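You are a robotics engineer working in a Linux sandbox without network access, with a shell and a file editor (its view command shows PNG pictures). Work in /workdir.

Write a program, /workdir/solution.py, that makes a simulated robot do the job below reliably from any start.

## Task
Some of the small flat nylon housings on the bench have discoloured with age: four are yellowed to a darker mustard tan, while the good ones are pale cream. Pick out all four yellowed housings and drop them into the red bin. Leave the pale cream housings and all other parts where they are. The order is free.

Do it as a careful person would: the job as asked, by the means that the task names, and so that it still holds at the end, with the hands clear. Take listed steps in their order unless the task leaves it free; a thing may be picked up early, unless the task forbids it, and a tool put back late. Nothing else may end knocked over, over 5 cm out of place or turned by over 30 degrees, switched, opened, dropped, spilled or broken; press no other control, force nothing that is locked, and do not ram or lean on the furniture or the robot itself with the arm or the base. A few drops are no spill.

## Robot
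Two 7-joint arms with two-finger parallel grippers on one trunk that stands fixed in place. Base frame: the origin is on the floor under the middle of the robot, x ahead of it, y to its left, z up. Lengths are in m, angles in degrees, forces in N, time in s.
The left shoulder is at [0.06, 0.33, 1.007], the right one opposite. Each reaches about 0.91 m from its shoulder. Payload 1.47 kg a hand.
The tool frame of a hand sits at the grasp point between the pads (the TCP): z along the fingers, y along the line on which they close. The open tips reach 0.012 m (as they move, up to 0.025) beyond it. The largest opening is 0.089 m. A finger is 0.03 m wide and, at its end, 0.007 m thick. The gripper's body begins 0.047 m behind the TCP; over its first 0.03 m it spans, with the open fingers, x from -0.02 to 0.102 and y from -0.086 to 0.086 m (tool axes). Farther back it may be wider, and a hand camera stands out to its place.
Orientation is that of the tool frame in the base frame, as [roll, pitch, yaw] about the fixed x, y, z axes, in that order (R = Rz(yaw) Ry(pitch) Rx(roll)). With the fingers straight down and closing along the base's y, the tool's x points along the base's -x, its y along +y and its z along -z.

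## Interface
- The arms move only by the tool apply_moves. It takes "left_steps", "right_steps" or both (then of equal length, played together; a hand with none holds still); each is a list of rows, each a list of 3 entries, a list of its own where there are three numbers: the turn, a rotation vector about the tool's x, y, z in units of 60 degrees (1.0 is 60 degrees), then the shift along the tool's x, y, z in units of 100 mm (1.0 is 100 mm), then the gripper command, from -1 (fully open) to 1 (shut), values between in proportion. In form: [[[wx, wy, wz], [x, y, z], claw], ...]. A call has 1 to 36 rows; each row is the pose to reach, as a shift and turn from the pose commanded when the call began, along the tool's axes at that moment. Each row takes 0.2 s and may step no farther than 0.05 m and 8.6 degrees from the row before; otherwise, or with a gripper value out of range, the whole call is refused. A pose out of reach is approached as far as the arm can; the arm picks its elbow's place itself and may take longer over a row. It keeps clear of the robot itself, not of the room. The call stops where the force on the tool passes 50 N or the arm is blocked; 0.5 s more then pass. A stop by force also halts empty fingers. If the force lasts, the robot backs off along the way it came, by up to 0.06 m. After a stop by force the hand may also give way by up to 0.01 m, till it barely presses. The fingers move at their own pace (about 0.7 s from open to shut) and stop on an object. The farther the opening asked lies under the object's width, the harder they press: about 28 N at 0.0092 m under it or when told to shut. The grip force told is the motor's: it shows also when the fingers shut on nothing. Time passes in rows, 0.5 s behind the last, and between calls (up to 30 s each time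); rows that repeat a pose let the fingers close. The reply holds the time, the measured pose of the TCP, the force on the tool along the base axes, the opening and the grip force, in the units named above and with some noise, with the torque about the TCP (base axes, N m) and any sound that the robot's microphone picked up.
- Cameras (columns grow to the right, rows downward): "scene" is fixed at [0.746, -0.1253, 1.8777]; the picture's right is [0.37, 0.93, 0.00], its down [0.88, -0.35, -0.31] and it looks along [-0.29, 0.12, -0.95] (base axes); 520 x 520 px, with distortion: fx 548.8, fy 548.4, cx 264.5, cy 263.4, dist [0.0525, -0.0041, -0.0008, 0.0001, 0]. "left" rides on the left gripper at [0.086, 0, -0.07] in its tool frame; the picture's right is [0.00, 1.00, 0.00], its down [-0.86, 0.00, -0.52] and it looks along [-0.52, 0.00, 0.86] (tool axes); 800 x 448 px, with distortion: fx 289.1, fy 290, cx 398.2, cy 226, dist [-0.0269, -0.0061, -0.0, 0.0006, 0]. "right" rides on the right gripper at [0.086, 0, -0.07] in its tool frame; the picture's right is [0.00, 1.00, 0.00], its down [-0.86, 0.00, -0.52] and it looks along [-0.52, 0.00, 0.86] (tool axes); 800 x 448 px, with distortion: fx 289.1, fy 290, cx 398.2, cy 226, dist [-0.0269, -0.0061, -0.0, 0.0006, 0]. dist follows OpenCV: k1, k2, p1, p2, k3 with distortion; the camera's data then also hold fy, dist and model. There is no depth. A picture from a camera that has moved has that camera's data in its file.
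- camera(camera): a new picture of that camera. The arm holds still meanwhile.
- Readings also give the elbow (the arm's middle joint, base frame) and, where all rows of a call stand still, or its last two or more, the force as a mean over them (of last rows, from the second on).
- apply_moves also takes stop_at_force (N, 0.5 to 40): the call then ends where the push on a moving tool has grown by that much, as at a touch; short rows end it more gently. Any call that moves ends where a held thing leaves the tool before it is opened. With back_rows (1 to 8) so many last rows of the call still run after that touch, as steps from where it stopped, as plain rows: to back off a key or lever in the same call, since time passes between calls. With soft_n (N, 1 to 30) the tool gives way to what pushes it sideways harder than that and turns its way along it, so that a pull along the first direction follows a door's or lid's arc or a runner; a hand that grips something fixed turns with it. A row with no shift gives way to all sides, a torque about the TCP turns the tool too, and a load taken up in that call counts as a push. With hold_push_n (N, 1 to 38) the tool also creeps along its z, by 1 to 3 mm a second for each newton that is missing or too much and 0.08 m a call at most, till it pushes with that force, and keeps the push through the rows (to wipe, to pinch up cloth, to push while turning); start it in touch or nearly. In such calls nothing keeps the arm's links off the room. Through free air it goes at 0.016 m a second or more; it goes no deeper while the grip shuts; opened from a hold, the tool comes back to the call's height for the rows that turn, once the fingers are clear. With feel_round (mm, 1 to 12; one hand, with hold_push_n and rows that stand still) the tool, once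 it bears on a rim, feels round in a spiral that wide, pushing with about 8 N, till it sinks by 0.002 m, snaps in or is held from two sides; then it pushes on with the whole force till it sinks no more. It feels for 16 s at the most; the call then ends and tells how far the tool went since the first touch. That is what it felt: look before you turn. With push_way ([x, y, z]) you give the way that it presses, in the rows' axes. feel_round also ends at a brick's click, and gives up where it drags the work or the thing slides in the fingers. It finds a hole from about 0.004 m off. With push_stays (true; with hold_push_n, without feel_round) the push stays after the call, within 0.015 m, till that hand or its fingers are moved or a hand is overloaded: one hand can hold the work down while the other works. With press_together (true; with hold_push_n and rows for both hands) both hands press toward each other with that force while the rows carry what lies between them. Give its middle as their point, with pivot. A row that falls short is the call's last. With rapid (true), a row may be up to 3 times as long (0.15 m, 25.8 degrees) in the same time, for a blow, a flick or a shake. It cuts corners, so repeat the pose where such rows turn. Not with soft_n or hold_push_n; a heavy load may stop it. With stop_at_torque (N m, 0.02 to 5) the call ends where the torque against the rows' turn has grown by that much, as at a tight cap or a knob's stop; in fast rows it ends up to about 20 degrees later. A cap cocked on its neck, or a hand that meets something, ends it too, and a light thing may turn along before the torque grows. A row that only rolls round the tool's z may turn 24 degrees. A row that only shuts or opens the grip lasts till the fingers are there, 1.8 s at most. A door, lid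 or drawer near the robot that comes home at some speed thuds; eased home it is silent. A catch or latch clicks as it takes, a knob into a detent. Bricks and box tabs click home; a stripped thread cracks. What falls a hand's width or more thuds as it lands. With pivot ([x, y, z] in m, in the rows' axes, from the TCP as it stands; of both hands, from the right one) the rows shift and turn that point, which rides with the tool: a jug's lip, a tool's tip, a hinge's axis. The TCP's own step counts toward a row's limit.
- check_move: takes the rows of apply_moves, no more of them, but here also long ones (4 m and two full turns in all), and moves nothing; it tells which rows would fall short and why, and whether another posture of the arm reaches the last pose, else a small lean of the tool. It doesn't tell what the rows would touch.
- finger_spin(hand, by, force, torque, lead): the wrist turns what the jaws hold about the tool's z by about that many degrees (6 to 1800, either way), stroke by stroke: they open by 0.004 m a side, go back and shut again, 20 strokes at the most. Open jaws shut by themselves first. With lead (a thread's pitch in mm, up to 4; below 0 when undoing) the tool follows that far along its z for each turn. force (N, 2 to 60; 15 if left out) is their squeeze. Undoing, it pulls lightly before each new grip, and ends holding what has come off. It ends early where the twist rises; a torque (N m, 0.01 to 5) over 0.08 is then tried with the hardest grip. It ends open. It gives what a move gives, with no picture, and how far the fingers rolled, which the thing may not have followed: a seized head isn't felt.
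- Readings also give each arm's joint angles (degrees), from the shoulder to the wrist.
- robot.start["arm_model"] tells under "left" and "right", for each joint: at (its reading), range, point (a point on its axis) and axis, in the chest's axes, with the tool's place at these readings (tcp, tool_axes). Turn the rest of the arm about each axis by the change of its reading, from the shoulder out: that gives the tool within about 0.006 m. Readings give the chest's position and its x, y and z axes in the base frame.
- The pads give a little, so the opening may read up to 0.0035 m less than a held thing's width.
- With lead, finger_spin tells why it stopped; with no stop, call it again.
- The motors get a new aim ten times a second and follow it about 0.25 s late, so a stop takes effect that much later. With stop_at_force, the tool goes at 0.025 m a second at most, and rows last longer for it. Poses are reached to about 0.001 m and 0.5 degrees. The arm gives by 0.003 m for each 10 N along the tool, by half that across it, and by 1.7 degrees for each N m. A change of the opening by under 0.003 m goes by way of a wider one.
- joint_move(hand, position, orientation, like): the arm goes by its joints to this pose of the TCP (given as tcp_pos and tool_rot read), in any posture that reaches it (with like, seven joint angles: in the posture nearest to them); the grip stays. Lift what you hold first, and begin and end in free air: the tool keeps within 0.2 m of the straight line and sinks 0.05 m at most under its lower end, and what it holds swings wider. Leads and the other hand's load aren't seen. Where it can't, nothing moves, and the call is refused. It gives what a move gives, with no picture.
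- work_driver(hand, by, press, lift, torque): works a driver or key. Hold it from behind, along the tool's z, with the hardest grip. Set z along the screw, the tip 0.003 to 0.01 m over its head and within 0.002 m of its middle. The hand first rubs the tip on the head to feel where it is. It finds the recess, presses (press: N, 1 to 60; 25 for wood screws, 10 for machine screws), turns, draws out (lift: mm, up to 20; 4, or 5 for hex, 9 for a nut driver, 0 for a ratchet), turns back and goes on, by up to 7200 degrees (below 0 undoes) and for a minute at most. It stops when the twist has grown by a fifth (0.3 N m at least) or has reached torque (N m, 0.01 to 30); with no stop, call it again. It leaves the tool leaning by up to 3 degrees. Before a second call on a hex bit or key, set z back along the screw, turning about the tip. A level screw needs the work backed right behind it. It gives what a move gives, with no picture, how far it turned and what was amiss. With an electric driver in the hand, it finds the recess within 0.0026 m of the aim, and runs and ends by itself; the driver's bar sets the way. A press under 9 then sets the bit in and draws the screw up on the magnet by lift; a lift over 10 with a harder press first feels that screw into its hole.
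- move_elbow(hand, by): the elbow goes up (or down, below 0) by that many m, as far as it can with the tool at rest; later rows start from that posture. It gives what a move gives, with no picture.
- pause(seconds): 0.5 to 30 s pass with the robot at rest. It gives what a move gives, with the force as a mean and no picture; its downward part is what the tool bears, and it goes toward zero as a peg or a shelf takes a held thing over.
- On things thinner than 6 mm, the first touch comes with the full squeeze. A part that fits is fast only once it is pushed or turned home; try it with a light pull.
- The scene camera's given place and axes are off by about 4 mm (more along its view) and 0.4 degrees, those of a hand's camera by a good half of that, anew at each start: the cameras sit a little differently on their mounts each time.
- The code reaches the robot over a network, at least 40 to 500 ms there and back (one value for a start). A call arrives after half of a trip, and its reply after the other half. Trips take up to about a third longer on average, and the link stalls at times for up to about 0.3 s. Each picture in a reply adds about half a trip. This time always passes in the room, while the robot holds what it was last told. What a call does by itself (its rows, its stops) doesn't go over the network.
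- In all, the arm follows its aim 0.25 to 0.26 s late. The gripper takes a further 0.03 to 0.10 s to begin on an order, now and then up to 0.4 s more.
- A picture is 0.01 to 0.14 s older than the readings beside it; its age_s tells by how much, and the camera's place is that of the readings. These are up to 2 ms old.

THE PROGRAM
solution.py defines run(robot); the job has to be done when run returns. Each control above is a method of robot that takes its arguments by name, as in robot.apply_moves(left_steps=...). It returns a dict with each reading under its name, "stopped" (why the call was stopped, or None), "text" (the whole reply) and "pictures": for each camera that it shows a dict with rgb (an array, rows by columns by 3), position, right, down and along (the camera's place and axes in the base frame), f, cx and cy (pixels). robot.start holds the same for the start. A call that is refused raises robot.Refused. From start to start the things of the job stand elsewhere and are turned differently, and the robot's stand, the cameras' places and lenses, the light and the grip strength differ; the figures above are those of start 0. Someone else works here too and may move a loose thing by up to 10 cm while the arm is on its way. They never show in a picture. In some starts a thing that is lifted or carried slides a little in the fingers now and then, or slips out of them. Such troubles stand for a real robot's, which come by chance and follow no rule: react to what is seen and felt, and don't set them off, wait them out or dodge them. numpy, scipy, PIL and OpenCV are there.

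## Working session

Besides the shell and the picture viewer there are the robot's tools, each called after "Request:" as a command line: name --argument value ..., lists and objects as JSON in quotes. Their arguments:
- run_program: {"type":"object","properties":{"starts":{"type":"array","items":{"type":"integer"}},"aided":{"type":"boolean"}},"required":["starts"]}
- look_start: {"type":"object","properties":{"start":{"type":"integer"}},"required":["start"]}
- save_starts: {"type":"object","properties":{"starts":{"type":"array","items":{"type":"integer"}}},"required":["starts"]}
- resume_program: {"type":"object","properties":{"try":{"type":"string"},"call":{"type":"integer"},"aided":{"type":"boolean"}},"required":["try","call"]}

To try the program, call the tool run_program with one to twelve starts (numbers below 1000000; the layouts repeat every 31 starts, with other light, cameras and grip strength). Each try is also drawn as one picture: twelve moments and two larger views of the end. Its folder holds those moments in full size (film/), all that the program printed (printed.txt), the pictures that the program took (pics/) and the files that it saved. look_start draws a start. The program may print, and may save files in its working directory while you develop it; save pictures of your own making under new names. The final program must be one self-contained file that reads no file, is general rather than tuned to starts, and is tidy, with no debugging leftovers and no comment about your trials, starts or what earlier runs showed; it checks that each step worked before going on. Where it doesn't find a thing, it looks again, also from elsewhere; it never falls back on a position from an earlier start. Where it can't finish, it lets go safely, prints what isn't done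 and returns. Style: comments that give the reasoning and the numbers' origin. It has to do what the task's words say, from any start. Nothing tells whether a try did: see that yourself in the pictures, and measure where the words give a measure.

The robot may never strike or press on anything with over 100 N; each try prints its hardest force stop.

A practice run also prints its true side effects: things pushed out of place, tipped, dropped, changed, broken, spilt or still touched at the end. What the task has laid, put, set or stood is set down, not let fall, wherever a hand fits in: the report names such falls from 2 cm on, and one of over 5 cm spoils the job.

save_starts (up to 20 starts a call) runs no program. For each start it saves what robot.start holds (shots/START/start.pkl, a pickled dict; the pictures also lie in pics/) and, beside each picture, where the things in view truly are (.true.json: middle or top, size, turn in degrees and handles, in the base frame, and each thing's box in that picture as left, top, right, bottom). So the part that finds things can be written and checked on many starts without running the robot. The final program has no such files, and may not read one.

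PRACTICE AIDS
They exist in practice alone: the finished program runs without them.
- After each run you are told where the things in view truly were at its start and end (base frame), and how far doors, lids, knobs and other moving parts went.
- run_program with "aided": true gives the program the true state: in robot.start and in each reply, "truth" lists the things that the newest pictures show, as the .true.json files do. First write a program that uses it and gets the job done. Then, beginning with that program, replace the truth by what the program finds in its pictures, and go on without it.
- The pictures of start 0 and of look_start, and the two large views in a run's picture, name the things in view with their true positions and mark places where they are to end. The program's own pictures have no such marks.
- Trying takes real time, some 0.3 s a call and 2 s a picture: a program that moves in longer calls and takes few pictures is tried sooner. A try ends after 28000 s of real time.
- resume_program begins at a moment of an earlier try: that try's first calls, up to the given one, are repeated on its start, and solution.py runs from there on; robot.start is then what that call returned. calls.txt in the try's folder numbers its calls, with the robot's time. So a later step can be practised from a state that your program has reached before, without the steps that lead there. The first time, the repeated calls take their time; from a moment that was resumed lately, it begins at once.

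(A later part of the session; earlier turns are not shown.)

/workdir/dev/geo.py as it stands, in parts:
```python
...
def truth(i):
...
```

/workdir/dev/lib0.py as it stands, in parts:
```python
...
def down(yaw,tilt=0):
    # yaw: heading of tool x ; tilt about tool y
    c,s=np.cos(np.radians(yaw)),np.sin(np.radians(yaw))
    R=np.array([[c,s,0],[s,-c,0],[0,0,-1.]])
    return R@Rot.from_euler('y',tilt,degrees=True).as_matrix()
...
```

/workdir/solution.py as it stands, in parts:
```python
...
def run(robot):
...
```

View /workdir/dev/a.png

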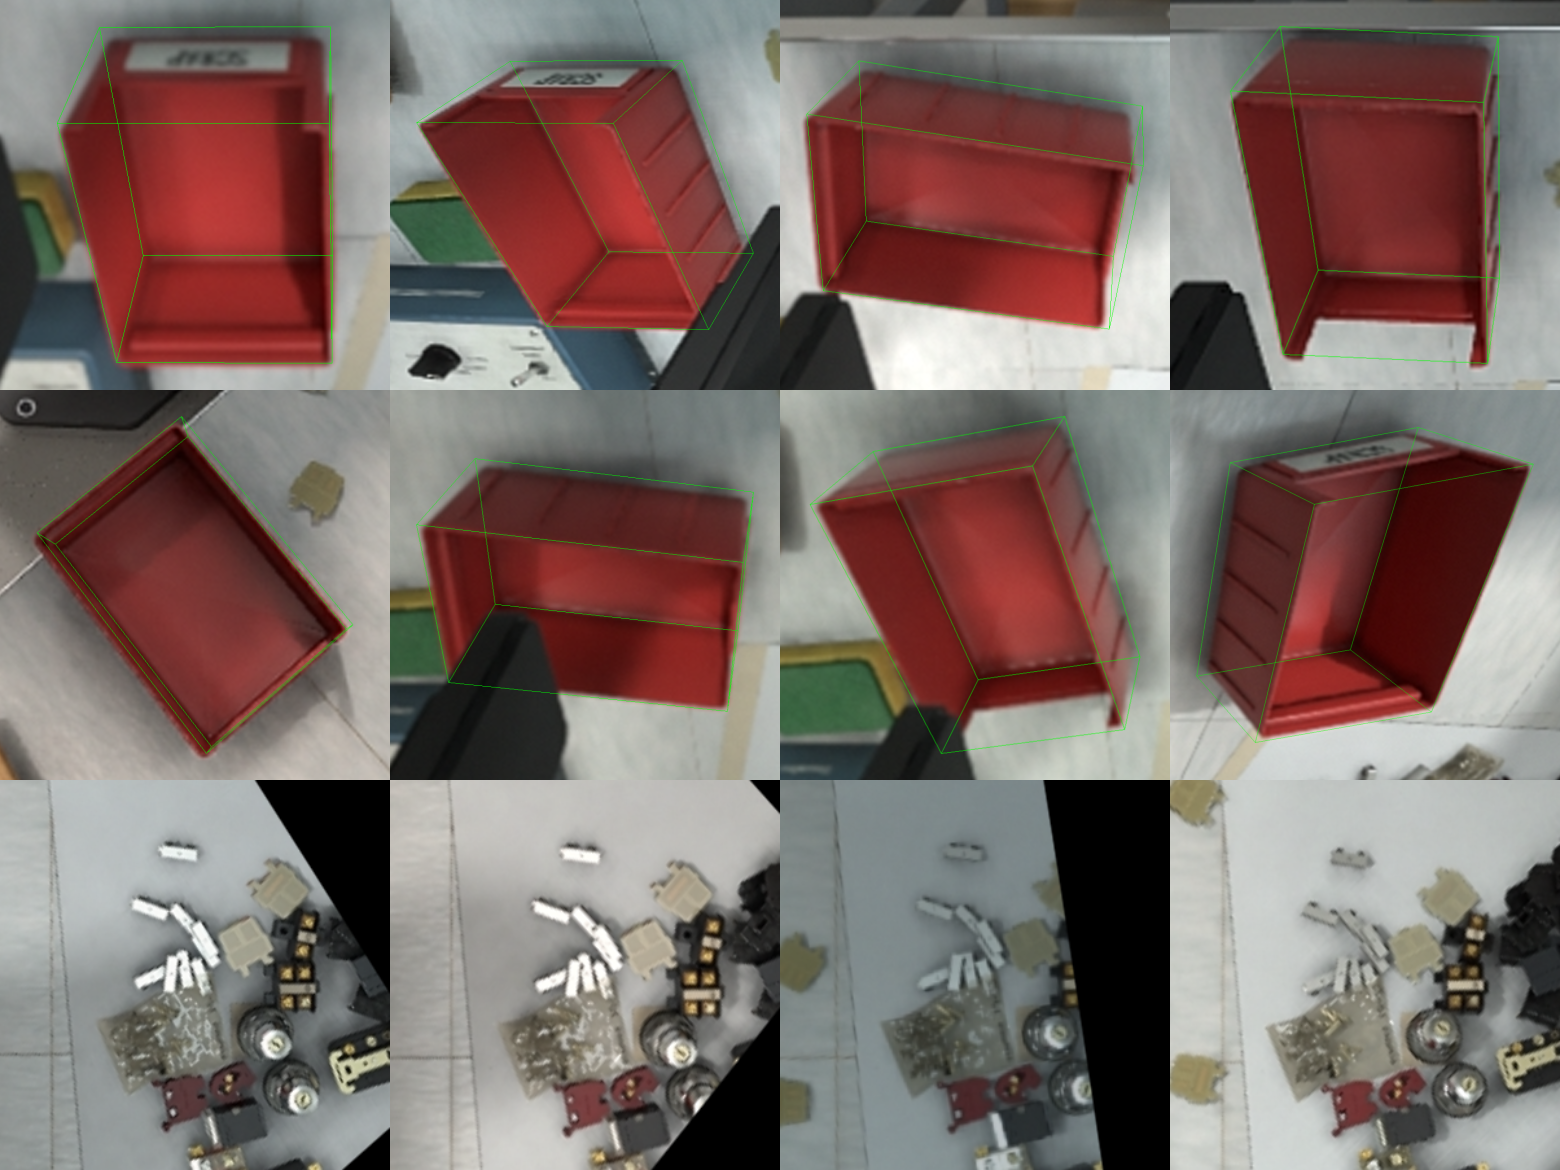

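```bash
cd /workdir; cat > dev/p1_head.py <<'E'
"""Pick the four yellowed nylon housings off the bench and drop them into the red bin.

Pictures are laid flat onto the bench, where a housing is a yellowish patch of known outline
and the bin a red box of known size. Each housing is looked at again from just above before it
is gripped, and the bin before the hand goes into it, since things may be moved meanwhile.
Units are metres and radians in the base frame, unless a name or a comment says otherwise.
"""
from collections import namedtuple
from itertools import product

import cv2
import numpy as np
from scipy.spatial.transform import Rotation

# ---------------------------------------------------------------- the workplace
BENCH = 0.86                    # height of the bench top; felt for anew before every grip
AREA = ((0.28, 0.92), (-0.60, 0.66))    # x and y range of the bench that the arms can work
WANTED = 4

# A housing is a plate of 36 x 39 x 8 mm with two feet and a tab. This is half of its outline
# in mm, taken from a close picture; the first axis runs across the 36 mm.
THICKNESS = 0.008
HALF_OUTLINE = [(0, -12), (6, -12), (7, -19), (13, -19), (12.5, -11.5), (17, -11.5), (18, 1.5),
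                (16, 4), (15, 17), (13, 19), (4.5, 19), (4.5, 20.5), (0, 20.5)]
OUTLINE = np.array(HALF_OUTLINE + [(-a, b) for a, b in HALF_OUTLINE[::-1]])

# "Tan" is log(red and green over blue), less that of the bench around, which cancels exposure
# and colour cast. Pale nylon measures up to 0.24 and yellowed nylon 0.32 to 0.41. Glare adds
# white and can only lower it: one high reading proves a housing yellowed, a low one nothing.
TAN_YELLOWED = 0.285

# The bin is an open box of 130 x 190 x 80 mm, a little narrower at its foot, whose front wall
# is half as high as the others. Its first axis runs across, the second from front to back.
BIN_HALF = np.array([0.065, 0.095])
BIN_FOOT_HALF = np.array([0.061, 0.088])
BIN_HEIGHT = 0.08
BIN_FRONT_HEIGHT = 0.042
RIM = BENCH + BIN_HEIGHT

Housing = namedtuple("Housing", "xy yaw tan match")
Bin = namedtuple("Bin", "xy yaw match")


def turn(angle):
    """The matrix that turns a point of the plane by this angle."""
    c, s = np.cos(angle), np.sin(angle)
    return np.array([[c, -s], [s, c]])


def wrap(angle):
    return (angle + np.pi) % (2 * np.pi) - np.pi


def distance(a, b):
    return float(np.linalg.norm(np.subtract(a, b)))

E
cat > dev/p2_vision.py <<'E'

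# ---------------------------------------------------------------- seeing
class Plan:
    """A picture laid flat onto a level plane. Rows run along x, columns along y."""

    def __init__(self, picture, x_range, y_range, height, cell):
        self.origin, self.cell = np.array([x_range[0], y_range[0]]), cell
        x, y = np.meshgrid(np.arange(x_range[0], x_range[1] + cell / 2, cell),
                           np.arange(y_range[0], y_range[1] + cell / 2, cell), indexing="ij")
        rays = np.stack([x, y, np.full_like(x, height)], -1) - picture["position"]
        depth = np.maximum(rays @ picture["along"], 1e-3)
        a, b = rays @ picture["right"] / depth, rays @ picture["down"] / depth
        r2 = a * a + b * b
        k1, k2, p1, p2, k3 = picture["dist"]
        radial = 1 + r2 * (k1 + r2 * (k2 + r2 * k3))
        u = picture["cx"] + picture["f"] * (a * radial + 2 * p1 * a * b + p2 * (r2 + 2 * a * a))
        v = picture["cy"] + picture["fy"] * (b * radial + 2 * p2 * a * b + p1 * (r2 + 2 * b * b))
        rows, columns = picture["rgb"].shape[:2]
        # Beyond 60 degrees off the axis (r2 = 3) the lens formula folds back on itself.
        self.inside = (r2 < 3) & (u > 2) & (u < columns - 3) & (v > 2) & (v < rows - 3)
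        u, v = (np.where(self.inside, w, -9).astype(np.float32) for w in (u, v))
        self.rgb = cv2.remap(picture["rgb"].astype(np.float32), u, v, cv2.INTER_LINEAR)
        red, green, blue = np.log(self.rgb + 1).transpose(2, 0, 1)
        self.tan = (red + green) / 2 - blue
        self.redness = red - green
        # The black fingers tell nothing of what lies behind them, nor does burnt-out glare.
        level = np.median(self.rgb[self.inside]) if self.inside.any() else 0
        self.lit = self.inside & (self.rgb.max(-1) > 0.38 * level)
        self.burnt = self.rgb.max(-1) > 252

    @classmethod
    def around(cls, picture, xy, half, height, cell):
        return cls(picture, xy[0] + np.array([-half, half]), xy[1] + np.array([-half, half]),
                   height, cell)

    def place(self, row, column):
        return self.origin + self.cell * np.array([row, column])

    def red(self, cast):
        """The bin's plastic: far more red than green, and green like blue (unlike orange)."""
        redness, green_over_blue = self.redness - cast[0], self.tan - self.redness / 2 - cast[1]
        return (self.inside & (redness > 0.28) & (green_over_blue < 0.45 * redness)
                & (self.rgb[..., 0] > 30))

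    def cast(self):
        """Red over green and green over blue of the grey that fills most of the plan."""
        grey = self.lit & (np.abs(self.redness) < 0.3)
        if not grey.any():
            return 0.0, 0.0
        return np.median(self.redness[grey]), np.median((self.tan - self.redness / 2)[grey])


def grow(mask, cells):
    return cv2.dilate(mask.astype(np.uint8), np.ones((2 * cells + 1,) * 2, np.uint8)) > 0


def draw(polygons, shape, size=1):
    """Fill polygons, given as (row, column) points, into a new mask, to 1/16 of a cell."""
    mask = np.zeros(shape, np.uint8)
    for polygon in polygons:
        cv2.fillPoly(mask, [np.round(polygon[:, ::-1] * 16).astype(np.int32)], size, shift=4)
    return mask


# The outline is matched within a disc of 30 mm radius, in cells of 1 mm, at every 4 degrees:
# the housing's corners lie at 24 mm, and a neighbour rarely comes nearer than 33 mm.
DISC_RADIUS, SHIFT = 30, 6
DISC = np.hypot(*np.mgrid[-DISC_RADIUS:DISC_RADIUS + 1, -DISC_RADIUS:DISC_RADIUS + 1]) <= DISC_RADIUS
YAWS = np.radians(np.arange(0, 360, 4))
STENCILS = [cv2.resize(draw([(OUTLINE @ turn(yaw).T + DISC_RADIUS) * 4 + 1.5],
                            (4 * len(DISC),) * 2).astype(np.float32),
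                       DISC.shape, interpolation=cv2.INTER_AREA) for yaw in YAWS]


def fit_housing(picture, xy, cast):
    """Fit the outline to the yellowish patch near xy; None if too little of it shows."""
    plan = Plan.around(picture, xy, 0.045, BENCH + THICKNESS / 2, 0.001)
    middle = len(plan.tan) // 2
    known = ~grow(~plan.lit | plan.burnt | plan.red(cast), 2)
    ring = known & (np.hypot(*(np.indices(known.shape) - middle)) > DISC_RADIUS)
    if ring.sum() < 500:
        return None
    tan = plan.tan - np.median(plan.tan[ring])

    # Seen aslant the sides show too, which smears the outline along the line of sight; and
    # from afar a pixel covers more of it, which blurs it.
    sight = picture["position"] - np.append(xy, BENCH)
    half_smear = 500 * THICKNESS * sight[:2] / sight[2]
    kernel = np.zeros((21, 21), np.float32)
    for row, column in np.round(10 + np.outer(np.linspace(-1, 1, 9), half_smear).clip(-9, 9)):
        kernel[int(row), int(column)] += 1 / 9
    kernel = cv2.GaussianBlur(kernel, (0, 0), 0.5 + 700 * np.linalg.norm(sight) / picture["f"])
    stencils = np.array([cv2.filter2D(s, -1, kernel)[DISC] for s in STENCILS]).T

    # Correlation over the known cells, for all shifts (rows) and turns (columns) at once.
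    # Clipping keeps a part that is paled by glare from counting much less than the rest.
    top = max(0.1, 0.75 * np.percentile(tan[middle - 12:middle + 13, middle - 12:middle + 13], 70))
    span = slice(middle - DISC_RADIUS - SHIFT, middle + DISC_RADIUS + SHIFT + 1)
    weight, value, raw = (
        np.lib.stride_tricks.sliding_window_view(m[span, span].astype(np.float32), DISC.shape)
        [:, :, DISC].reshape(-1, DISC.sum()) for m in (known, tan.clip(-0.03, top), tan))
    count = weight.sum(1, keepdims=True) + 1e-6
    value = weight * (value - (weight * value).sum(1, keepdims=True) / count)
    shown = weight @ stencils
    spread = np.maximum(weight @ stencils ** 2 - shown ** 2 / count, 1e-6)
    match = value @ stencils / np.sqrt(spread * (value ** 2).sum(1, keepdims=True) + 1e-9)
    match[(shown < 0.8 * stencils.sum(0)) | (count < 0.7 * DISC.sum())] = 0
    shift, best = np.unravel_index(match.argmax(), match.shape)
    core = (stencils[:, best] > 0.9) & (weight[shift] > 0)
    if match[shift, best] <= 0 or not core.any():
        return None
    row, column = np.array(divmod(shift, 2 * SHIFT + 1)) - SHIFT + middle
    return Housing(plan.place(row, column), YAWS[best], float(np.median(raw[shift][core])),
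                   float(match[shift, best]))


def find_housings(picture, least_match=0.86):
    """All housings, pale or yellowed, that this picture shows on the bench."""
    plan = Plan(picture, *AREA, BENCH + THICKNESS / 2, 0.003)
    cast = plan.cast()
    known = plan.lit & ~plan.burnt & ~grow(plan.red(cast), 1)
    if not known.any():
        return []
    # The bench's own tint changes with the lamps: take it as the median over 0.11 m.
    tan = np.where(known, plan.tan - np.median(plan.tan[known]), 0)
    bench = cv2.medianBlur((128 + 250 * tan).clip(0, 255).astype(np.uint8), 37) / 250 - 128 / 250
    patch = cv2.GaussianBlur(np.where(known, tan - bench, 0).clip(-0.05, 0.4), (0, 0), 3)
    peaks = (patch > 0.07) & (patch == cv2.dilate(patch, np.ones((11, 11), np.uint8)))
    found = []
    for row, column in np.argwhere(peaks):
        # A housing has mostly plain ground about it; this spares fitting the whole heap.
        near = np.s_[max(row - 13, 0):row + 14, max(column - 13, 0):column + 14]
        if np.mean(known[near] & (np.abs(tan - bench)[near] < 0.06)) < 0.35:
            continue
        housing = fit_housing(picture, plan.place(row, column), cast)
        # Brass, wood and sponge are far more tan (0.5 and up) than any nylon.
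        if housing and housing.match >= least_match and housing.tan < 0.48:
            found.append(housing)
    return merge(found)


def merge(sightings):
    """One entry for each housing: the best fit's place, with the highest tan seen there."""
    merged = []
    for housing in sorted(sightings, key=lambda h: -h.match):
        for i, other in enumerate(merged):
            if distance(housing.xy, other.xy) < 0.024:
                merged[i] = other._replace(tan=max(other.tan, housing.tan))
                break
        else:
            merged.append(housing)
    return merged


def bin_walls():
    """Floor, sides, back and low front of the bin as quadrangles in its own axes."""
    def corner(across, along, height):
        half = BIN_FOOT_HALF + (BIN_HALF - BIN_FOOT_HALF) * height / BIN_HEIGHT
        return (across * half[0], along * half[1], height)

    ring = [(-1, -1), (1, -1), (1, 1), (-1, 1)]
    heights = [BIN_FRONT_HEIGHT] + 3 * [BIN_HEIGHT]
    return np.array([[corner(*c, 0) for c in ring]]
                    + [[corner(*a, 0), corner(*b, 0), corner(*b, h), corner(*a, h)]
                       for a, b, h in zip(ring, ring[1:] + ring[:1], heights)])


BIN_WALLS = bin_walls()


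def find_bin(pictures):
    """The bin's place and turn: where its walls cover the most red in all these pictures."""
    views = []
    for picture in pictures:
        wide = Plan(picture, *AREA, RIM, 0.004)
        count, _, stats, centres = cv2.connectedComponentsWithStats(
            wide.red(wide.cast()).astype(np.uint8))
        areas = stats[1:, cv2.CC_STAT_AREA] * wide.cell ** 2
        # The red parts in the heap are under 30 square cm; the bin's opening is 250.
        if count > 1 and areas.max() > 0.006:
            views.append((areas.max(), wide.place(*centres[1 + areas.argmax()][::-1]),
                          picture, wide.cast()))
    if not views:
        return None
    guess = max(views, key=lambda view: view[0])[1]
    evidence = []
    for _, _, picture, cast in views:
        plan = Plan.around(picture, guess, 0.22, RIM, 0.002)
        red = plan.red(cast)
        # Something else may hide the bin, so what isn't red speaks only half as loudly.
        evidence.append((plan, picture["position"],
                         np.where(red, 1, np.where(plan.lit, -0.5, 0)).astype(np.float32)))

    def cover(pose):
        total = 0
        for plan, eye, votes in evidence:
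            corners = BIN_WALLS[..., :2] @ turn(pose[2]).T + pose[:2]
            scale = (eye[2] - RIM) / (eye[2] - BENCH - BIN_WALLS[..., 2:])
            cells = (eye[:2] + (corners - eye[:2]) * scale - plan.origin) / plan.cell
            total += float(votes.ravel() @ draw(cells, votes.shape).ravel())
        return total

    def climb(pose, steps):
        best = cover(pose)
        for step in steps:
            # A turn of ten times the step moves the bin's ends as far as the step does.
            moves = np.vstack([np.diag([step, step, 10 * step]), -np.diag([step, step, 10 * step])])
            while True:
                scores = [cover(pose + move) for move in moves]
                if max(scores) <= best:
                    break
                best, pose = max(scores), pose + moves[np.argmax(scores)]
        return best, pose

    _, pose = max((climb(np.append(guess, yaw), (0.02, 0.008))
                   for yaw in np.radians(np.arange(0, 180, 45))), key=lambda fit: fit[0])
    best, pose = max((climb(pose + (0, 0, yaw), (0.008, 0.003, 0.001)) for yaw in (0, np.pi)),
                     key=lambda fit: fit[0])
    return Bin(pose[:2], pose[2], best / sum(votes.clip(0).sum() for _, _, votes in evidence))

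E
cat > dev/t1.py <<'E'
import sys,time; sys.path.insert(0,'dev')
from geo import truth,pickle
exec(open('dev/p1_head.py').read()+open('dev/p2_vision.py').read())
R=[];FP=[];t0=time.process_time();tb=0;BE=[]
for i in range(31):
    s=pickle.load(open(f'shots/{i}/start.pkl','rb')); H,b=truth(i)
    seen=np.zeros(7); tan=np.zeros(7)
    for c,p in s['pictures'].items():
        for h in find_housings(p,0.6):
            d=[distance(h.xy,t[:2]) for t in H]; k=int(np.argmin(d))
            if d[k]<0.02:
                e=np.degrees(h.yaw)-H[k][2]
                R.append((i,c=='scene',H[k][3],d[k],(e+45)%90-45,abs((e+180)%360-180)<45,h.match,h.tan))
                if h.match>.86: seen[k]+=1; tan[k]=max(tan[k],h.tan)
            else: FP.append((i,c,np.round(h.xy-H[4][:2],3),round(h.match,2),round(h.tan,2)))
    t1=time.process_time(); f=find_bin(list(s['pictures'].values())); tb+=time.process_time()-t1
    BE.append((*(1000*(f.xy-b['centre'][:2])),(np.degrees(f.yaw)-b['yaw']+180)%360-180,f.match))
    if seen.min()<1 or tan[:4].min()<.3 or tan[4:].max()>.25: print(i,seen,tan.round(2))
print('time',(time.process_time()-t0-tb)/93,tb/31)
R=np.array(R); np.set_printoptions(suppress=True,precision=3,linewidth=150)
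for sc in (1,0):
  for y in (1,0):
    m=(R[:,1]==sc)&(R[:,2]==y); q=[0,5,25,50,95,100]
    print('scene',sc,'yel',y,m.sum(),'match',np.percentile(R[m,6],q),'pos',np.percentile(R[m,3]*1000,[50,95,100]),'yaw',np.percentile(abs(R[m,4]),[50,95,100]),'full',R[m,5].mean().round(2),'tan',np.percentile(R[m,7],[0,50,100]))
FP.sort(key=lambda f:-f[3]); print(len(FP)); 
for f in FP[:14]: print(f)
print([f for f in FP if f[4]>.26][:12])
BE=np.array(BE); print(np.abs(BE).max(0),BE[:,3].min(),BE.mean(0),BE.std(0))
E
python3 dev/t1.py
```

```text
time 3.6431518855161307 0.37915268906451005
scene 1 yel 1 122 match [0.909 0.963 0.98  0.985 0.992 0.994] pos [ 6.556 13.327 19.723] yaw [1. 3. 6.] full 1.0 tan [0.182 0.352 0.375]
scene 1 yel 0 92 match [0.902 0.956 0.97  0.975 0.989 0.992] pos [ 6.403 14.163 19.981] yaw [2. 2. 2.] full 1.0 tan [0.111 0.182 0.212]
scene 0 yel 1 236 match [0.633 0.879 0.919 0.94  0.98  0.99 ] pos [ 3.606  8.183 17.464] yaw [ 1.  5. 26.] full 0.97 tan [0.063 0.332 0.392]
scene 0 yel 0 174 match [0.715 0.879 0.915 0.937 0.964 0.973] pos [ 3.202  9.578 17.029] yaw [ 2.   4.7 42. ] full 0.98 tan [0.095 0.181 0.223]
506
(7, 'scene', array([-0.032,  0.364]), 0.99, 0.36)
(7, 'scene', array([0.187, 0.003]), 0.99, 0.37)
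(8, 'scene', array([ 0.349, -0.032]), 0.98, 0.2)
(9, 'scene', array([ 0.372, -0.072]), 0.98, 0.21)
(14, 'scene', array([ 0.365, -0.085]), 0.98, 0.22)
(17, 'scene', array([ 0.374, -0.074]), 0.98, 0.21)
(18, 'scene', array([ 0.362, -0.08 ]), 0.98, 0.21)
(18, 'scene', array([ 0.337, -0.035]), 0.98, 0.18)
(19, 'scene', array([ 0.369, -0.078]), 0.98, 0.22)
(22, 'scene', array([ 0.34 , -0.037]), 0.98, 0.18)
(23, 'scene', array([ 0.365, -0.081]), 0.98, 0.22)
(28, 'scene', array([ 0.37 , -0.074]), 0.98, 0.22)
(1, 'scene', array([ 0.364, -0.087]), 0.97, 0.18)
(3, 'scene', array([ 0.361, -0.074]), 0.97, 0.22)
[(7, 'scene', array([-0.032,  0.364]), 0.99, 0.36), (7, 'scene', array([0.187, 0.003]), 0.99, 0.37), (3, 'scene', array([0.301, 0.262]), 0.89, 0.27), (10, 'scene', array([0.305, 0.261]), 0.88, 0.28), (13, 'scene', array([0.315, 0.33 ]), 0.82, 0.29), (22, 'scene', array([0.299, 0.25 ]), 0.82, 0.27), (0, 'right', array([0.319, 0.314]), 0.81, 0.38), (4, 'right', array([0.332, 0.429]), 0.81, 0.28), (13, 'scene', array([ 0.382, -0.007]), 0.81, 0.3), (19, 'scene', array([ 0.38 , -0.003]), 0.8, 0.31), (23, 'left', array([0.309, 0.143]), 0.8, 0.33), (26, 'scene', array([0.32 , 0.317]), 0.8, 0.27)]
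[13.276  8.561  1.555  0.97 ] 0.8832499384880066 [-0.262 -1.295  0.234  0.946] [3.623 3.153 0.88  0.017]
```

```bash
cd /workdir; cat > dev/t2.py <<'E'
import sys,time,cProfile,pstats; sys.path.insert(0,'dev')
from geo import truth,pickle
exec(open('dev/p1_head.py').read()+open('dev/p2_vision.py').read())
S=[pickle.load(open(f'shots/{i}/start.pkl','rb')) for i in (0,13,19)]
t0=time.process_time()
cProfile.run("[find_housings(p) for s in S for p in s['pictures'].values()]",'/tmp/prof')
print((time.process_time()-t0)/9)
pstats.Stats('/tmp/prof').sort_stats('tottime').print_stats(7)
E
python3 dev/t2.py | tail -16
```

```text
         123412 function calls in 15.256 seconds

   Ordered by: internal time
   List reduced from 161 to 7 due to restriction <7>

   ncalls  tottime  percall  cumtime  percall filename:lineno(function)
    18810   11.402    0.001   11.402    0.001 {filter2D}
      209    1.540    0.007   14.716    0.070 <string>:131(fit_housing)
     6222    0.559    0.000    0.559    0.000 {method 'reduce' of 'numpy.ufunc' objects}
      836    0.401    0.000    0.490    0.001 <string>:155(<genexpr>)
      218    0.322    0.001    1.026    0.005 <string>:62(__init__)
     2135    0.157    0.000    0.157    0.000 {method 'astype' of 'numpy.ndarray' objects}
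        9    0.149    0.017   15.253    1.695 <string>:173(find_housings)
```

```bash
cd /workdir; python3 - <<'E'
s=open('dev/p2_vision.py').read()
a=s.index("# The outline is matched within"); b=s.index("def find_housings")
new='''# The outline is matched within a disc of 30 mm radius, in cells of 1 mm, at every 4 degrees:
# the housing's corners lie at 24 mm, and a neighbour rarely comes nearer than 33 mm.
DISC_RADIUS, SHIFT, PATCH_RADIUS = 30, 6, 45
DISC = np.hypot(*(np.indices((2 * DISC_RADIUS + 1,) * 2) - DISC_RADIUS)) <= DISC_RADIUS
RING = np.hypot(*(np.indices((2 * PATCH_RADIUS + 1,) * 2) - PATCH_RADIUS)) > DISC_RADIUS
YAWS = np.radians(np.arange(0, 360, 4))
STENCILS = np.dstack([
    cv2.resize(draw([(OUTLINE @ turn(yaw).T + DISC_RADIUS) * 4 + 1.5], (4 * len(DISC),) * 2)
               .astype(np.float32), DISC.shape, interpolation=cv2.INTER_AREA) for yaw in YAWS])
SHIFTS = np.array(list(product(range(-SHIFT, SHIFT + 1), repeat=2)))
# For each shift, the cells of the flattened patch that lie under the disc.
UNDER_DISC = (SHIFTS[:, None] + np.argwhere(DISC) - DISC_RADIUS + PATCH_RADIUS) @ (len(RING), 1)


def fit_housing(picture, xy, cast):
    """Fit the outline to the yellowish patch near xy; None if too little of it shows."""
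    plan = Plan.around(picture, xy, PATCH_RADIUS / 1000, BENCH + THICKNESS / 2, 0.001)
    known = ~grow(~plan.lit | plan.burnt | plan.red(cast), 2)
    if (known & RING).sum() < 500:
        return None
    tan = plan.tan - np.median(plan.tan[known & RING])

    # Seen aslant the sides show too, which smears the outline along the line of sight; and
    # from afar a pixel covers more of it, which blurs it.
    sight = picture["position"] - np.append(xy, BENCH)
    smear = np.outer((-0.4, -0.2, 0, 0.2, 0.4), 1000 * THICKNESS * sight[:2] / sight[2])
    stencils = sum(np.roll(STENCILS, step, (0, 1)) for step in smear.clip(-6, 6).round().astype(int))
    blur = 0.5 + 700 * np.linalg.norm(sight) / picture["f"]
    stencils = cv2.GaussianBlur(stencils / len(smear), (0, 0), blur)[DISC]

    # Correlation over the known cells, for all shifts (rows) and turns (columns) at once.
    # Clipping keeps a part that is paled by glare from counting much less than the rest.
    middle = slice(PATCH_RADIUS - 12, PATCH_RADIUS + 13)
    top = max(0.1, 0.75 * np.percentile(tan[middle, middle], 70))
    weight = known.astype(np.float32).take(UNDER_DISC)
    value = (known * tan.clip(-0.03, top)).astype(np.float32).take(UNDER_DISC)
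    count = weight.sum(1, keepdims=True) + 1e-6
    value -= weight * (value.sum(1, keepdims=True) / count)
    shown = weight @ stencils
    spread = np.maximum(weight @ stencils ** 2 - shown ** 2 / count, 1e-6)
    match = value @ stencils / np.sqrt(spread * (value ** 2).sum(1, keepdims=True) + 1e-9)
    match[(shown < 0.8 * stencils.sum(0)) | (count < 0.7 * DISC.sum())] = 0
    shift, best = np.unravel_index(match.argmax(), match.shape)
    core = UNDER_DISC[shift][(stencils[:, best] > 0.9) & (weight[shift] > 0)]
    if match[shift, best] <= 0 or not len(core):
        return None
    return Housing(xy + SHIFTS[shift] / 1000, YAWS[best], float(np.median(tan.take(core))),
                   float(match[shift, best]))


'''
s=s[:a]+new+s[b:]
s=s.replace("def draw(polygons, shape, size=1):","def draw(polygons, shape):").replace(".astype(np.int32)], size, shift=4)",".astype(np.int32)], 1, shift=4)")
open('dev/p2_vision.py','w').write(s)
E
python3 dev/t2.py | tail -16 | cut -c1-120;python3 dev/t2.py | head -1
cat > dev/p3_plan.py <<'E'

# ---------------------------------------------------------------- the hands
SHOULDER = {"left": np.array([0.06, 0.33, 1.007]), "right": np.array([0.06, -0.33, 1.007])}
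FULL_OPENING = 0.089
# Sideways moves are made at this height of the TCP or above: the tips then pass 25 mm over the
# bin, the tallest thing where the hands work.
TRAVEL = RIM + 0.05
# The last joint ends 5 degrees either side of where the camera points at the shoulder.
SPIN_LIMIT = np.radians(150)


class Pose(namedtuple("Pose", "position heading lean")):
    """A tool pose. heading is the way the camera's side faces; lean is a level vector that
    gives the way and the angle by which the fingers swing out from pointing straight down."""

    @classmethod
    def tilted(cls, position, heading, tilt=0.0):
        """Swung toward the camera's side by tilt, which keeps the two fingers level."""
        return cls(np.array(position, float), heading, tilt * turn(heading)[:, 0])

    @classmethod
    def from_reading(cls, position, angles):
        axes = Rotation.from_euler("xyz", angles, degrees=True).as_matrix()
        swing = np.arccos(np.clip(-axes[2, 2], -1, 1))
        lean = axes[:2, 2] / np.sinc(swing / np.pi)
        upright = Rotation.from_rotvec([-lean[1], lean[0], 0]).apply(axes[:, 0])
        return cls(np.array(position), np.arctan2(upright[1], upright[0]), lean)

    @property
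    def axes(self):
        c, s = np.cos(self.heading), np.sin(self.heading)
        swing = Rotation.from_rotvec([self.lean[1], -self.lean[0], 0]).as_matrix()
        return swing @ np.array([[c, s, 0], [s, -c, 0], [0, 0, -1]])

    def moved(self, shift):
        return self._replace(position=self.position + shift)

    def drawn_back(self, height):
        """Moved along the fingers till the TCP is at this height."""
        along = self.axes[:, 2]
        return self.moved(along * (height - self.position[2]) / along[2])


def bearing(hand, position):
    """The direction in which this point lies from the hand's shoulder."""
    x, y = position[:2] - SHOULDER[hand][:2]
    return np.arctan2(y, x)


def spin(hand, pose):
    """The heading counted from straight outward; the last joint turns by about this much."""
    return wrap(pose.heading - bearing(hand, pose.position))


def in_reach(hand, pose):
    """By arm_model the wrist lies 0.247 m behind the TCP and 0.076 m off the tool's axis, and
    upper arm and forearm span 0.649 m; 13 mm are kept back so the elbow stays a little bent."""
    along = pose.axes[:, 2]
    arm = pose.position - 0.247 * along - SHOULDER[hand]
    span = np.hypot(arm @ along, np.linalg.norm(np.cross(arm, along)) - 0.076)
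    return span < 0.636 and abs(spin(hand, pose)) < SPIN_LIMIT


def tip_length(opening):
    """How far the tips stand beyond the TCP. They swing on links of 55 mm: 12 mm fully open,
    23 mm at an opening of 50 mm, 25 mm shut, as touching the bench with them bears out."""
    return np.sqrt(0.055 ** 2 - (opening / 2 - 0.009) ** 2) - 0.030


def box_edges(x_range, y_range, z):
    """Points about 8 mm apart round a rectangle that lies square to the tool's axis."""
    xs, ys = (np.linspace(a, b, int((b - a) / 0.008) + 2) for a, b in (x_range, y_range))
    return [(x, y, z) for x in xs for y in y_range] + [(x, y, z) for x in x_range for y in ys]


def hand_shape(opening):
    """Points on the outside of fingers, body and camera, in tool axes."""
    points = []
    for back in np.arange(0, 0.101, 0.01):
        # A finger is 7 mm thick at its end and its links stand out by 42 mm at their widest.
        half = opening / 2 + np.interp(back, (0.012, 0.035, 0.05, 0.08), (0.007, 0.018, 0.033, 0.042))
        wide = np.interp(back, (0.04, 0.07), (0.015, 0.02))
        points += box_edges((-wide, wide), (-half, half), tip_length(opening) - back)
    for back in np.arange(0.047, 0.2, 0.012):
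        wide = np.interp(back, (0.047, 0.077, 0.11), (0.02, 0.03, 0.045))
        points += box_edges((-wide, wide), (-0.055, 0.055), -back)
        points += box_edges((0.055, 0.102), (-0.025, 0.025), -back)
    return np.array(points)


def bin_clearance(bin_, pose, shape):
    """The least distance from the hand to the bin's walls, all taken as of full height.
    Their thickness is 4 mm at the sides and, with lip and ledge, 14 mm at the ends."""
    points = pose.position + shape @ pose.axes.T
    local = np.abs((points[:, :2] - bin_.xy) @ turn(bin_.yaw))
    outside = np.linalg.norm((local - BIN_HALF).clip(0), axis=1)
    inside = (BIN_HALF - (0.004, 0.014) - local).min(1).clip(0)
    return np.hypot(outside + inside, (points[:, 2] - RIM).clip(0)).min()


def finger_clearance(xy, heading, opening, neighbours):
    """The least distance from where the two tips come down to the other housings."""
    least = 1.0
    for other in neighbours:
        corners = (other.xy + OUTLINE / 1000 @ turn(other.yaw).T - xy) @ turn(heading)
        gap = np.abs(np.abs(corners) - (0, opening / 2 + 0.0035)) - (0.015, 0.0035)
        least = min(least, np.linalg.norm(gap.clip(0), axis=1).min())
    return least


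# way names the hand and the housing's side, by which one grasp is told from another.
Grasp = namedtuple("Grasp", "hand pose opening way")


def plan_grasp(housing, bin_, neighbours, poses, penalties):
    """The best way to take a housing with either hand; None if there is none.

    Best is straight down and square to its sides. A tilt gains reach or room beside the bin,
    but grips with the pads' corners. Askew, the closing jaws turn the housing into line.
    """
    options = []
    for hand, side, skew, tilt in product(SHOULDER, range(4), (0, -12, 12, -24, 24),
                                          (0, 8, -8, 16, -16, 24, -24, 32)):
        heading = housing.yaw + np.radians(90 + 90 * side + skew)
        swing = wrap(heading - bearing(hand, housing.xy))
        # The right hand is preferred because it reaches into the bin upright.
        cost = (abs(skew) / 12 + abs(tilt) / 10 + 0.3 * (side % 2) + 1.0 * (hand == "left")
                + 0.15 * abs(swing - spin(hand, poses[hand])) + penalties.get((hand, side), 0))
        options.append((cost, hand, side, skew, np.radians(tilt), heading))

    best_cost, best = np.inf, None
    for cost, hand, side, skew, tilt, heading in sorted(options):
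        if cost >= best_cost:
            break
        # 10 mm to spare on either side covers a hand camera's error some three times over.
        opening = np.ptp(OUTLINE @ turn(heading - housing.yaw)[:, 1]) / 1000 + 0.020
        pose = Pose.tilted((*housing.xy, BENCH), heading, tilt)
        # Put the lowest edge of the tips on the bench, and the part of the pads that comes
        # low enough to grip (all of them upright, the low corner when tilted) at the middle.
        lowest = pose.axes @ (-0.015 * np.sign(tilt), 0, tip_length(opening))
        gripping = pose.axes @ (-np.clip(0.03 * tilt, -0.011, 0.011), 0, tip_length(opening))
        pose = pose.moved(-np.append(gripping[:2], lowest[2]))
        if not (in_reach(hand, pose) and in_reach(hand, pose.drawn_back(TRAVEL))):
            continue
        shape = hand_shape(opening)
        room = min(bin_clearance(bin_, pose.drawn_back(height), shape)
                   for height in np.linspace(pose.position[2], TRAVEL, 5))
        if room < 0.005:
            continue
        beside = finger_clearance(housing.xy, heading, opening, neighbours)
        cost += 200 * max(0, 0.015 - room) + 400 * max(0, 0.009 - beside)
        if cost < best_cost:
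            best_cost, best = cost, Grasp(hand, pose, opening, (hand, side))
    return best


# Four places in the bin, in its axes, where housings come to lie side by side.
BIN_SPOTS = np.array(list(product((-0.024, 0.024), (-0.028, 0.028))))
RELEASE_OPENING = 0.052
Drop = namedtuple("Drop", "pose spot")


def plan_drop(hand, bin_, present, used_spots):
    """The pose deep in the bin at which to let go; None if this hand can't get there."""
    tip = tip_length(0.036)
    held = box_edges((-0.03, 0.03), (-0.02, 0.02), tip)
    shape = np.vstack([hand_shape(RELEASE_OPENING), held])
    options = []
    for spot, step, tilt in product(range(len(BIN_SPOTS)), range(16), range(0, 61, 10)):
        heading = bin_.yaw + step * np.pi / 8
        swing = wrap(heading - bearing(hand, bin_.xy))
        cost = tilt / 15 + 0.3 * abs(swing - spin(hand, present)) + 3 * used_spots.count(spot)
        options.append((cost, spot, heading, np.radians(tilt)))

    best_cost, best = np.inf, None
    for cost, spot, heading, tilt in sorted(options):
        if cost >= best_cost:
            break
        pose = Pose.tilted((*(bin_.xy + turn(bin_.yaw) @ BIN_SPOTS[spot]), BENCH), heading, tilt)
        pose = pose.moved(-tip * pose.axes[:, 2])
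        if not in_reach(hand, pose.moved((0, 0, TRAVEL - pose.position[2]))):
            continue
        # Sink from the rim as far as 12 mm of room are left. The tips stay 25 mm over the
        # bench: above the bin's floor and two housings on it.
        deepest = None
        for height in np.arange(BIN_HEIGHT + 0.015, 0.024, -0.01):
            lower = pose.moved((0, 0, height))
            if not in_reach(hand, lower) or bin_clearance(bin_, lower, shape) < 0.012:
                break
            deepest, fall = lower, height - 0.025
        if deepest is not None and cost + 50 * fall < best_cost:
            best_cost, best = cost + 50 * fall, Drop(deepest, spot)
    return best

E
cat > dev/t3.py <<'E'
import sys,time; sys.path.insert(0,'dev')
from geo import truth,pickle
exec(open('dev/p1_head.py').read()+open('dev/p2_vision.py').read()+open('dev/p3_plan.py').read())
tg=td=0
for i in range(31):
    s=pickle.load(open(f'shots/{i}/start.pkl','rb')); H,b=truth(i)
    poses={h:Pose.from_reading(s[h+'_tcp_pos'],s[h+'_tool_rot']) for h in SHOULDER}
    Hs=[Housing(np.array(h[:2]),np.radians(h[2]),.35,1) for h in H]; B=Bin(np.array(b['centre'][:2]),np.radians(b['yaw']),1)
    out=[];used=[]
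    for h in Hs[:4]:
        t=time.process_time(); nb=[o for o in Hs if o is not h]; g=plan_grasp(h,B,nb,poses,{}); tg=max(tg,time.process_time()-t)
        if g is None: out.append('NONE'); continue
        t=time.process_time(); d=plan_drop(g.hand,B,g.pose,used); td=max(td,time.process_time()-t)
        tilt=lambda p:np.degrees(p.lean@turn(p.heading)[:,0])
        out.append(f"{g.hand[0]}{g.way[1]} t{tilt(g.pose):3.0f} sk{(np.degrees(g.pose.heading-h.yaw)+45)%90-45:3.0f} n{min(99,1000*finger_clearance(h.xy,g.pose.heading,g.opening,nb)):2.0f} b{min(99,1000*bin_clearance(B,g.pose,hand_shape(g.opening))):2.0f}>"+('NONE' if d is None else f"s{d.spot}t{tilt(d.pose):2.0f}h{1000*((d.pose.position+.025*d.pose.axes[:,2])[2]-BENCH):2.0f}"))
        if d: used.append(d.spot)
    print(f'{i:2}',' | '.join(out))
print(tg,td)
E
python3 dev/t3.py
```

```text
         97086 function calls in 13.530 seconds

   Ordered by: internal time
   List reduced from 151 to 7 due to restriction <7>

   ncalls  tottime  percall  cumtime  percall filename:lineno(function)
      209    5.950    0.028   12.533    0.060 <string>:135(fit_housing)
     1282    1.434    0.001    1.434    0.001 {method 'take' of 'numpy.ndarray' objects}
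      218    1.258    0.006    1.258    0.006 {GaussianBlur}
     4763    1.168    0.000    1.168    0.000 {method 'reduce' of 'numpy.ufunc' objects}
      218    0.764    0.004    2.273    0.010 <string>:62(__init__)
      209    0.437    0.002    1.091    0.005 {built-in method builtins.sum}


1.529121098
 0 r2 t  0 sk  0 n22 b13>s0t 0h94 | r0 t  0 sk  0 n31 b79>s1t 0h94 | l2 t  0 sk  0 n70 b99>s2t30h84 | r2 t  0 sk  0 n18 b91>s3t 0h94
 1 r1 t  0 sk  0 n 6 b46>s0t 0h94 | l0 t  0 sk  0 n44 b99>s2t10h94 | l2 t  0 sk  0 n53 b99>s1t20h84 | r0 t  0 sk  0 n45 b99>s3t 0h94
 2 r0 t  8 sk  0 n20 b99>s0t 0h94 | r0 t  0 sk  0 n34 b99>s1t 0h94 | r0 t  0 sk  0 n61 b99>s2t 0h94 | r0 t  0 sk  0 n14 b99>s3t 0h94
 3 r2 t  0 sk  0 n99 b14>s0t 0h94 | r0 t  8 sk  0 n24 b53>s1t 0h94 | l2 t  0 sk  0 n99 b99>s2t20h94 | l2 t  0 sk  0 n51 b99>s3t40h94
 4 l1 t  8 sk  0 n20 b87>s0t10h94 | l1 t 16 sk -0 n27 b99>s2t10h94 | l0 t  0 sk  0 n63 b99>s3t20h94 | l2 t  0 sk  0 n54 b99>s1t20h94
 5 r2 t  0 sk  0 n55 b99>s0t 0h94 | l0 t  0 sk  0 n32 b99>s2t10h94 | l1 t  0 sk  0 n19 b99>s3t20h94 | l2 t  0 sk  0 n24 b95>s1t20h94
 6 r0 t  0 sk  0 n49 b99>s3t 0h94 | r2 t  0 sk  0 n48 b99>s0t 0h94 | l2 t  0 sk  0 n13 b99>s1t20h84 | l3 t  0 sk  0 n27 b99>s2t20h94
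 7 r0 t  0 sk  0 n83 b60>s0t 0h94 | l0 t  8 sk  0 n76 b99>s3t20h84 | l0 t  0 sk  0 n99 b99>s1t20h94 | l2 t  0 sk  0 n99 b99>s2t30h84
 8 r0 t  0 sk  0 n25 b50>s0t 0h94 | r0 t  0 sk  0 n19 b99>s1t 0h94 | r0 t  0 sk  0 n62 b99>s2t 0h94 | l2 t  0 sk  0 n32 b99>s3t40h84
 9 r0 t  0 sk  0 n18 b81>s0t 0h94 | l2 t  0 sk  0 n54 b99>s3t30h84 | r0 t  8 sk  0 n55 b99>s1t 0h94 | l2 t  0 sk  0 n69 b99>s2t50h65
10 r2 t  0 sk  0 n56 b86>s0t 0h94 | r2 t  0 sk  0 n44 b99>s1t 0h94 | l2 t  0 sk  0 n36 b99>s2t20h84 | l2 t  0 sk  0 n68 b99>s3t20h84
11 r0 t  0 sk  0 n99 b36>s0t 0h94 | l2 t  0 sk  0 n12 b99>s2t30h74 | l0 t  8 sk  0 n25 b99>s3t40h74 | l2 t  0 sk  0 n99 b99>s1t40h84
12 r0 t -8 sk  0 n53 b16>s0t 0h94 | l0 t  0 sk  0 n29 b99>s3t 0h94 | l0 t  0 sk  0 n28 b99>s1t10h84 | r2 t  0 sk  0 n39 b41>s2t 0h94
13 r0 t  0 sk  0 n74 b42>s0t 0h94 | r2 t  0 sk  0 n91 b99>s1t 0h94 | l0 t  0 sk  0 n99 b99>s2t40h84 | l0 t  0 sk -0 n66 b99>s3t40h84
14 l0 t  0 sk  0 n56 b99>s0t10h94 | l0 t  0 sk  0 n31 b99>s2t10h94 | l0 t  0 sk  0 n52 b99>s3t30h84 | l0 t  0 sk  0 n55 b99>s1t20h94
15 r0 t -8 sk  0 n22 b83>s0t 0h94 | r0 t  0 sk  0 n41 b99>s1t 0h94 | l0 t  0 sk  0 n16 b99>s2t20h94 | l0 t  0 sk  0 n99 b99>s3t40h84
16 r2 t  0 sk  0 n28 b24>s2t 0h94 | r0 t  0 sk  0 n22 b34>s0t 0h94 | l0 t  0 sk  0 n99 b99>s1t30h74 | r2 t  0 sk  0 n19 b99>s3t 0h94
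17 r1 t  0 sk  0 n12 b54>s0t 0h94 | r2 t  0 sk  0 n16 b38>s1t 0h94 | l0 t  0 sk  0 n48 b99>s2t10h94 | r2 t  0 sk  0 n99 b99>s3t 0h94
18 r1 t  0 sk  0 n42 b33>s0t 0h94 | r0 t  0 sk  0 n28 b99>s1t 0h94 | l2 t  0 sk  0 n99 b99>s3t30h74 | r2 t  0 sk  0 n12 b99>s2t 0h94
19 r3 t  0 sk  0 n39 b31>s0t 0h94 | l0 t  0 sk  0 n32 b99>s1t 0h94 | l0 t  0 sk  0 n53 b99>s2t10h84 | l0 t  0 sk  0 n53 b99>s3t10h84
20 r3 t 16 sk  0 n51 b83>s0t 0h94 | l0 t 16 sk  0 n16 b99>s1t10h94 | l2 t  0 sk  0 n55 b99>s3t20h84 | l2 t  0 sk  0 n90 b99>s2t30h84
21 r1 t 16 sk  0 n50 b46>s0t 0h94 | r2 t  0 sk  0 n50 b99>s1t 0h94 | l1 t -8 sk  0 n99 b99>s2t30h74 | r0 t  0 sk  0 n13 b99>s3t 0h94
22 r2 t  0 sk  0 n31 b30>s0t 0h94 | l0 t  0 sk  0 n32 b99>s1t30h74 | r0 t  0 sk  0 n99 b99>s2t 0h94 | l0 t  0 sk  0 n99 b99>s3t40h84
23 r0 t  0 sk  0 n17 b99>s0t 0h94 | l0 t  0 sk -0 n26 b99>s1t20h84 | l0 t  0 sk  0 n99 b99>s3t20h94 | l0 t  0 sk  0 n28 b99>s2t40h94
24 l1 t  0 sk -0 n20 b99>s2t10h94 | r0 t  0 sk  0 n20 b57>s0t 0h94 | l0 t  0 sk  0 n81 b99>s3t20h94 | l0 t  0 sk  0 n26 b99>s1t30h84
25 r3 t 24 sk  0 n49 b92>s0t 0h94 | l0 t  0 sk  0 n72 b99>s1t30h84 | r2 t -8 sk  0 n23 b99>s2t 0h94 | l2 t  0 sk  0 n99 b99>s3t40h84
26 r0 t -8 sk  0 n54 b59>s0t 0h94 | r3 t  8 sk  0 n18 b99>s1t 0h94 | l2 t  0 sk  0 n99 b99>s2t20h84 | r0 t  0 sk  0 n71 b99>s3t 0h94
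27 r0 t  0 sk  0 n32 b41>s0t 0h94 | r2 t  0 sk  0 n11 b99>s1t 0h94 | r3 t 16 sk  0 n50 b99>s2t 0h94 | l2 t  0 sk  0 n99 b99>s3t40h94
28 r2 t  0 sk  0 n61 b20>s0t 0h94 | r2 t  0 sk  0 n55 b66>s1t 0h94 | l2 t  0 sk  0 n99 b99>s3t20h84 | l0 t  8 sk  0 n12 b99>s2t30h84
29 r0 t  0 sk  0 n20 b71>s0t 0h94 | l0 t  0 sk  0 n69 b99>s2t10h94 | l0 t  0 sk -0 n79 b99>s1t20h84 | l0 t  0 sk  0 n39 b99>s3t20h94
30 r0 t  0 sk  0 n38 b62>s0t 0h94 | l0 t  0 sk  0 n32 b99>s2t30h84 | l2 t  0 sk  0 n31 b99>s3t40h74 | l0 t  0 sk -0 n37 b99>s1t40h84
0.14040408400000004 1.0737191929999996
```

```bash
cd /workdir; python3 - <<'E'
s=open('dev/p2_vision.py').read()
a=s.index("    tan = np.where(known, plan.tan - np.median"); b=s.index("        housing = fit_housing(picture, plan.place")
s=s[:a]+'''    tan = np.where(known, plan.tan - np.median(plan.tan[known]), 0)
    bench = (cv2.medianBlur((128 + 250 * tan).clip(0, 255).astype(np.uint8), 37) - 128.0) / 250
    tan = np.where(known, tan - bench, 0).astype(np.float32)
    patch = cv2.GaussianBlur(tan.clip(-0.05, 0.4), (0, 0), 3)
    # A housing is yellowish all over its middle (21 mm) and has plain ground about it (81 mm);
    # asking for that spares fitting the outline to the whole heap of other parts.
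    filled = cv2.blur((tan > 0.06).astype(np.float32), (7, 7)) > 0.85
    apart = cv2.blur((known & (np.abs(tan) < 0.06)).astype(np.float32), (27, 27)) > 0.35
    peaks = filled & apart & (patch == cv2.dilate(patch, np.ones((11, 11), np.uint8)))
    found = []
    for row, column in np.argwhere(peaks):
'''+s[b:]
s=s.replace("DISC = np.hypot(*(np.indices((2 * DISC_RADIUS + 1,) * 2) - DISC_RADIUS)) <= DISC_RADIUS\n","DISC = np.hypot(*(np.indices((2 * DISC_RADIUS + 1,) * 2) - DISC_RADIUS)) <= DISC_RADIUS\nDISC &= np.indices(DISC.shape).sum(0) % 2 == 0      # every other cell is enough\n")
open('dev/p2_vision.py','w').write(s)
s=open('dev/p3_plan.py').read()
s=s.replace("product((-0.024, 0.024), (-0.028, 0.028))","product((-0.021, 0.021), (-0.023, 0.023))").replace("RELEASE_OPENING = 0.052","RELEASE_OPENING = 0.050").replace("box_edges((-0.03, 0.03), (-0.02, 0.02), tip)","box_edges((-0.024, 0.024), (-0.02, 0.02), tip)")
s=s.replace("bin_clearance(bin_, lower, shape) < 0.012","bin_clearance(bin_, lower, shape) < 0.01").replace("as far as 12 mm of room","as far as 10 mm of room")
s=s.replace("    for back in np.arange(0.047, 0.2, 0.012):","    for back in np.arange(0.047, 0.14, 0.012):")
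open('dev/p3_plan.py','w').write(s)
E
python3 dev/t2.py | head -1; python3 dev/t3.py | tail -12; python3 dev/t1.py | cut -c1-200 | grep -v "^(.*scene"
```

```text
0.8479072376666668
20 r3 t 16 sk  0 n51 b83>s0t 0h44 | l0 t 16 sk  0 n16 b99>s2t30h34 | l2 t  0 sk  0 n55 b99>s1t20h54 | l2 t  0 sk  0 n90 b99>s3t20h54
21 r1 t 16 sk  0 n50 b46>s0t 0h44 | r2 t  0 sk  0 n50 b99>s1t 0h44 | l1 t -8 sk  0 n99 b99>s3t30h34 | r0 t  0 sk  0 n13 b99>s2t 0h44
22 r2 t  0 sk  0 n31 b30>s0t 0h44 | l0 t  0 sk  0 n32 b99>s3t20h54 | r0 t  0 sk  0 n99 b99>s1t 0h44 | l0 t  0 sk  0 n99 b99>s2t20h74
23 r0 t  0 sk  0 n17 b99>s0t 0h44 | l0 t  0 sk -0 n26 b99>s3t20h74 | l0 t  0 sk  0 n99 b99>s1t30h64 | l0 t  0 sk  0 n28 b99>s2t30h94
24 l1 t  0 sk -0 n20 b99>s1t30h34 | r0 t  0 sk  0 n20 b57>s0t 0h44 | l0 t  0 sk  0 n81 b99>s2t20h54 | l0 t  0 sk  0 n26 b99>s3t20h94
25 r3 t 24 sk  0 n49 b92>s0t 0h44 | l0 t  0 sk  0 n72 b99>s1t30h34 | r2 t -8 sk  0 n23 b99>s2t 0h44 | l2 t  0 sk  0 n99 b99>s3t30h64
26 r0 t -8 sk  0 n54 b59>s0t 0h44 | r3 t  8 sk  0 n18 b99>s1t 0h44 | l2 t  0 sk  0 n99 b99>s2t30h34 | r0 t  0 sk  0 n71 b99>s3t 0h44
27 r0 t  0 sk  0 n32 b41>s0t 0h44 | r2 t  0 sk  0 n11 b99>s1t 0h44 | r3 t 16 sk  0 n50 b99>s2t 0h44 | l2 t  0 sk  0 n99 b99>s3t40h84
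28 r2 t  0 sk  0 n61 b20>s0t 0h44 | r2 t  0 sk  0 n55 b66>s1t 0h44 | l2 t  0 sk  0 n99 b99>s2t30h34 | l0 t  8 sk  0 n12 b99>s3t20h64
29 r0 t  0 sk  0 n20 b71>s0t 0h44 | l0 t  0 sk  0 n69 b99>s1t30h34 | l0 t  0 sk -0 n79 b99>s2t10h74 | l0 t  0 sk  0 n39 b99>s3t20h84
30 r0 t  0 sk  0 n38 b62>s0t 0h44 | l0 t  0 sk  0 n32 b99>s2t30h64 | l2 t  0 sk  0 n31 b99>s3t40h54 | l0 t  0 sk -0 n37 b99>s1t30h84
0.14791175800000023 0.355131501999999
time 0.7822559111075266 0.4221649640645171
scene 1 yel 1 122 match [0.91  0.964 0.98  0.985 0.992 0.994] pos [ 6.556 13.327 19.416] yaw [1. 3. 6.] full 1.0 tan [0.182 0.351 0.375]
scene 1 yel 0 92 match [0.903 0.956 0.969 0.975 0.989 0.992] pos [ 6.403 14.163 19.981] yaw [2. 2. 2.] full 1.0 tan [0.111 0.182 0.212]
scene 0 yel 1 235 match [0.753 0.877 0.918 0.939 0.981 0.99 ] pos [ 3.606  8.019 13.342] yaw [ 1.  5. 26.] full 0.97 tan [0.139 0.332 0.392]
scene 0 yel 0 173 match [0.754 0.879 0.914 0.936 0.963 0.974] pos [ 3.162  9.03  16.621] yaw [ 2.   4.8 38. ] full 0.98 tan [0.094 0.18  0.223]
423
[(7, 'scene', array([-0.032,  0.364]), 0.99, 0.36), (7, 'scene', array([0.187, 0.003]), 0.99, 0.37), (3, 'scene', array([0.301, 0.262]), 0.88, 0.27), (10, 'scene', array([0.306, 0.261]), 0.88, 0.28), 
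[13.276  8.561  1.555  0.97 ] 0.8832499384880066 [-0.262 -1.295  0.234  0.946] [3.623 3.153 0.88  0.017]
```

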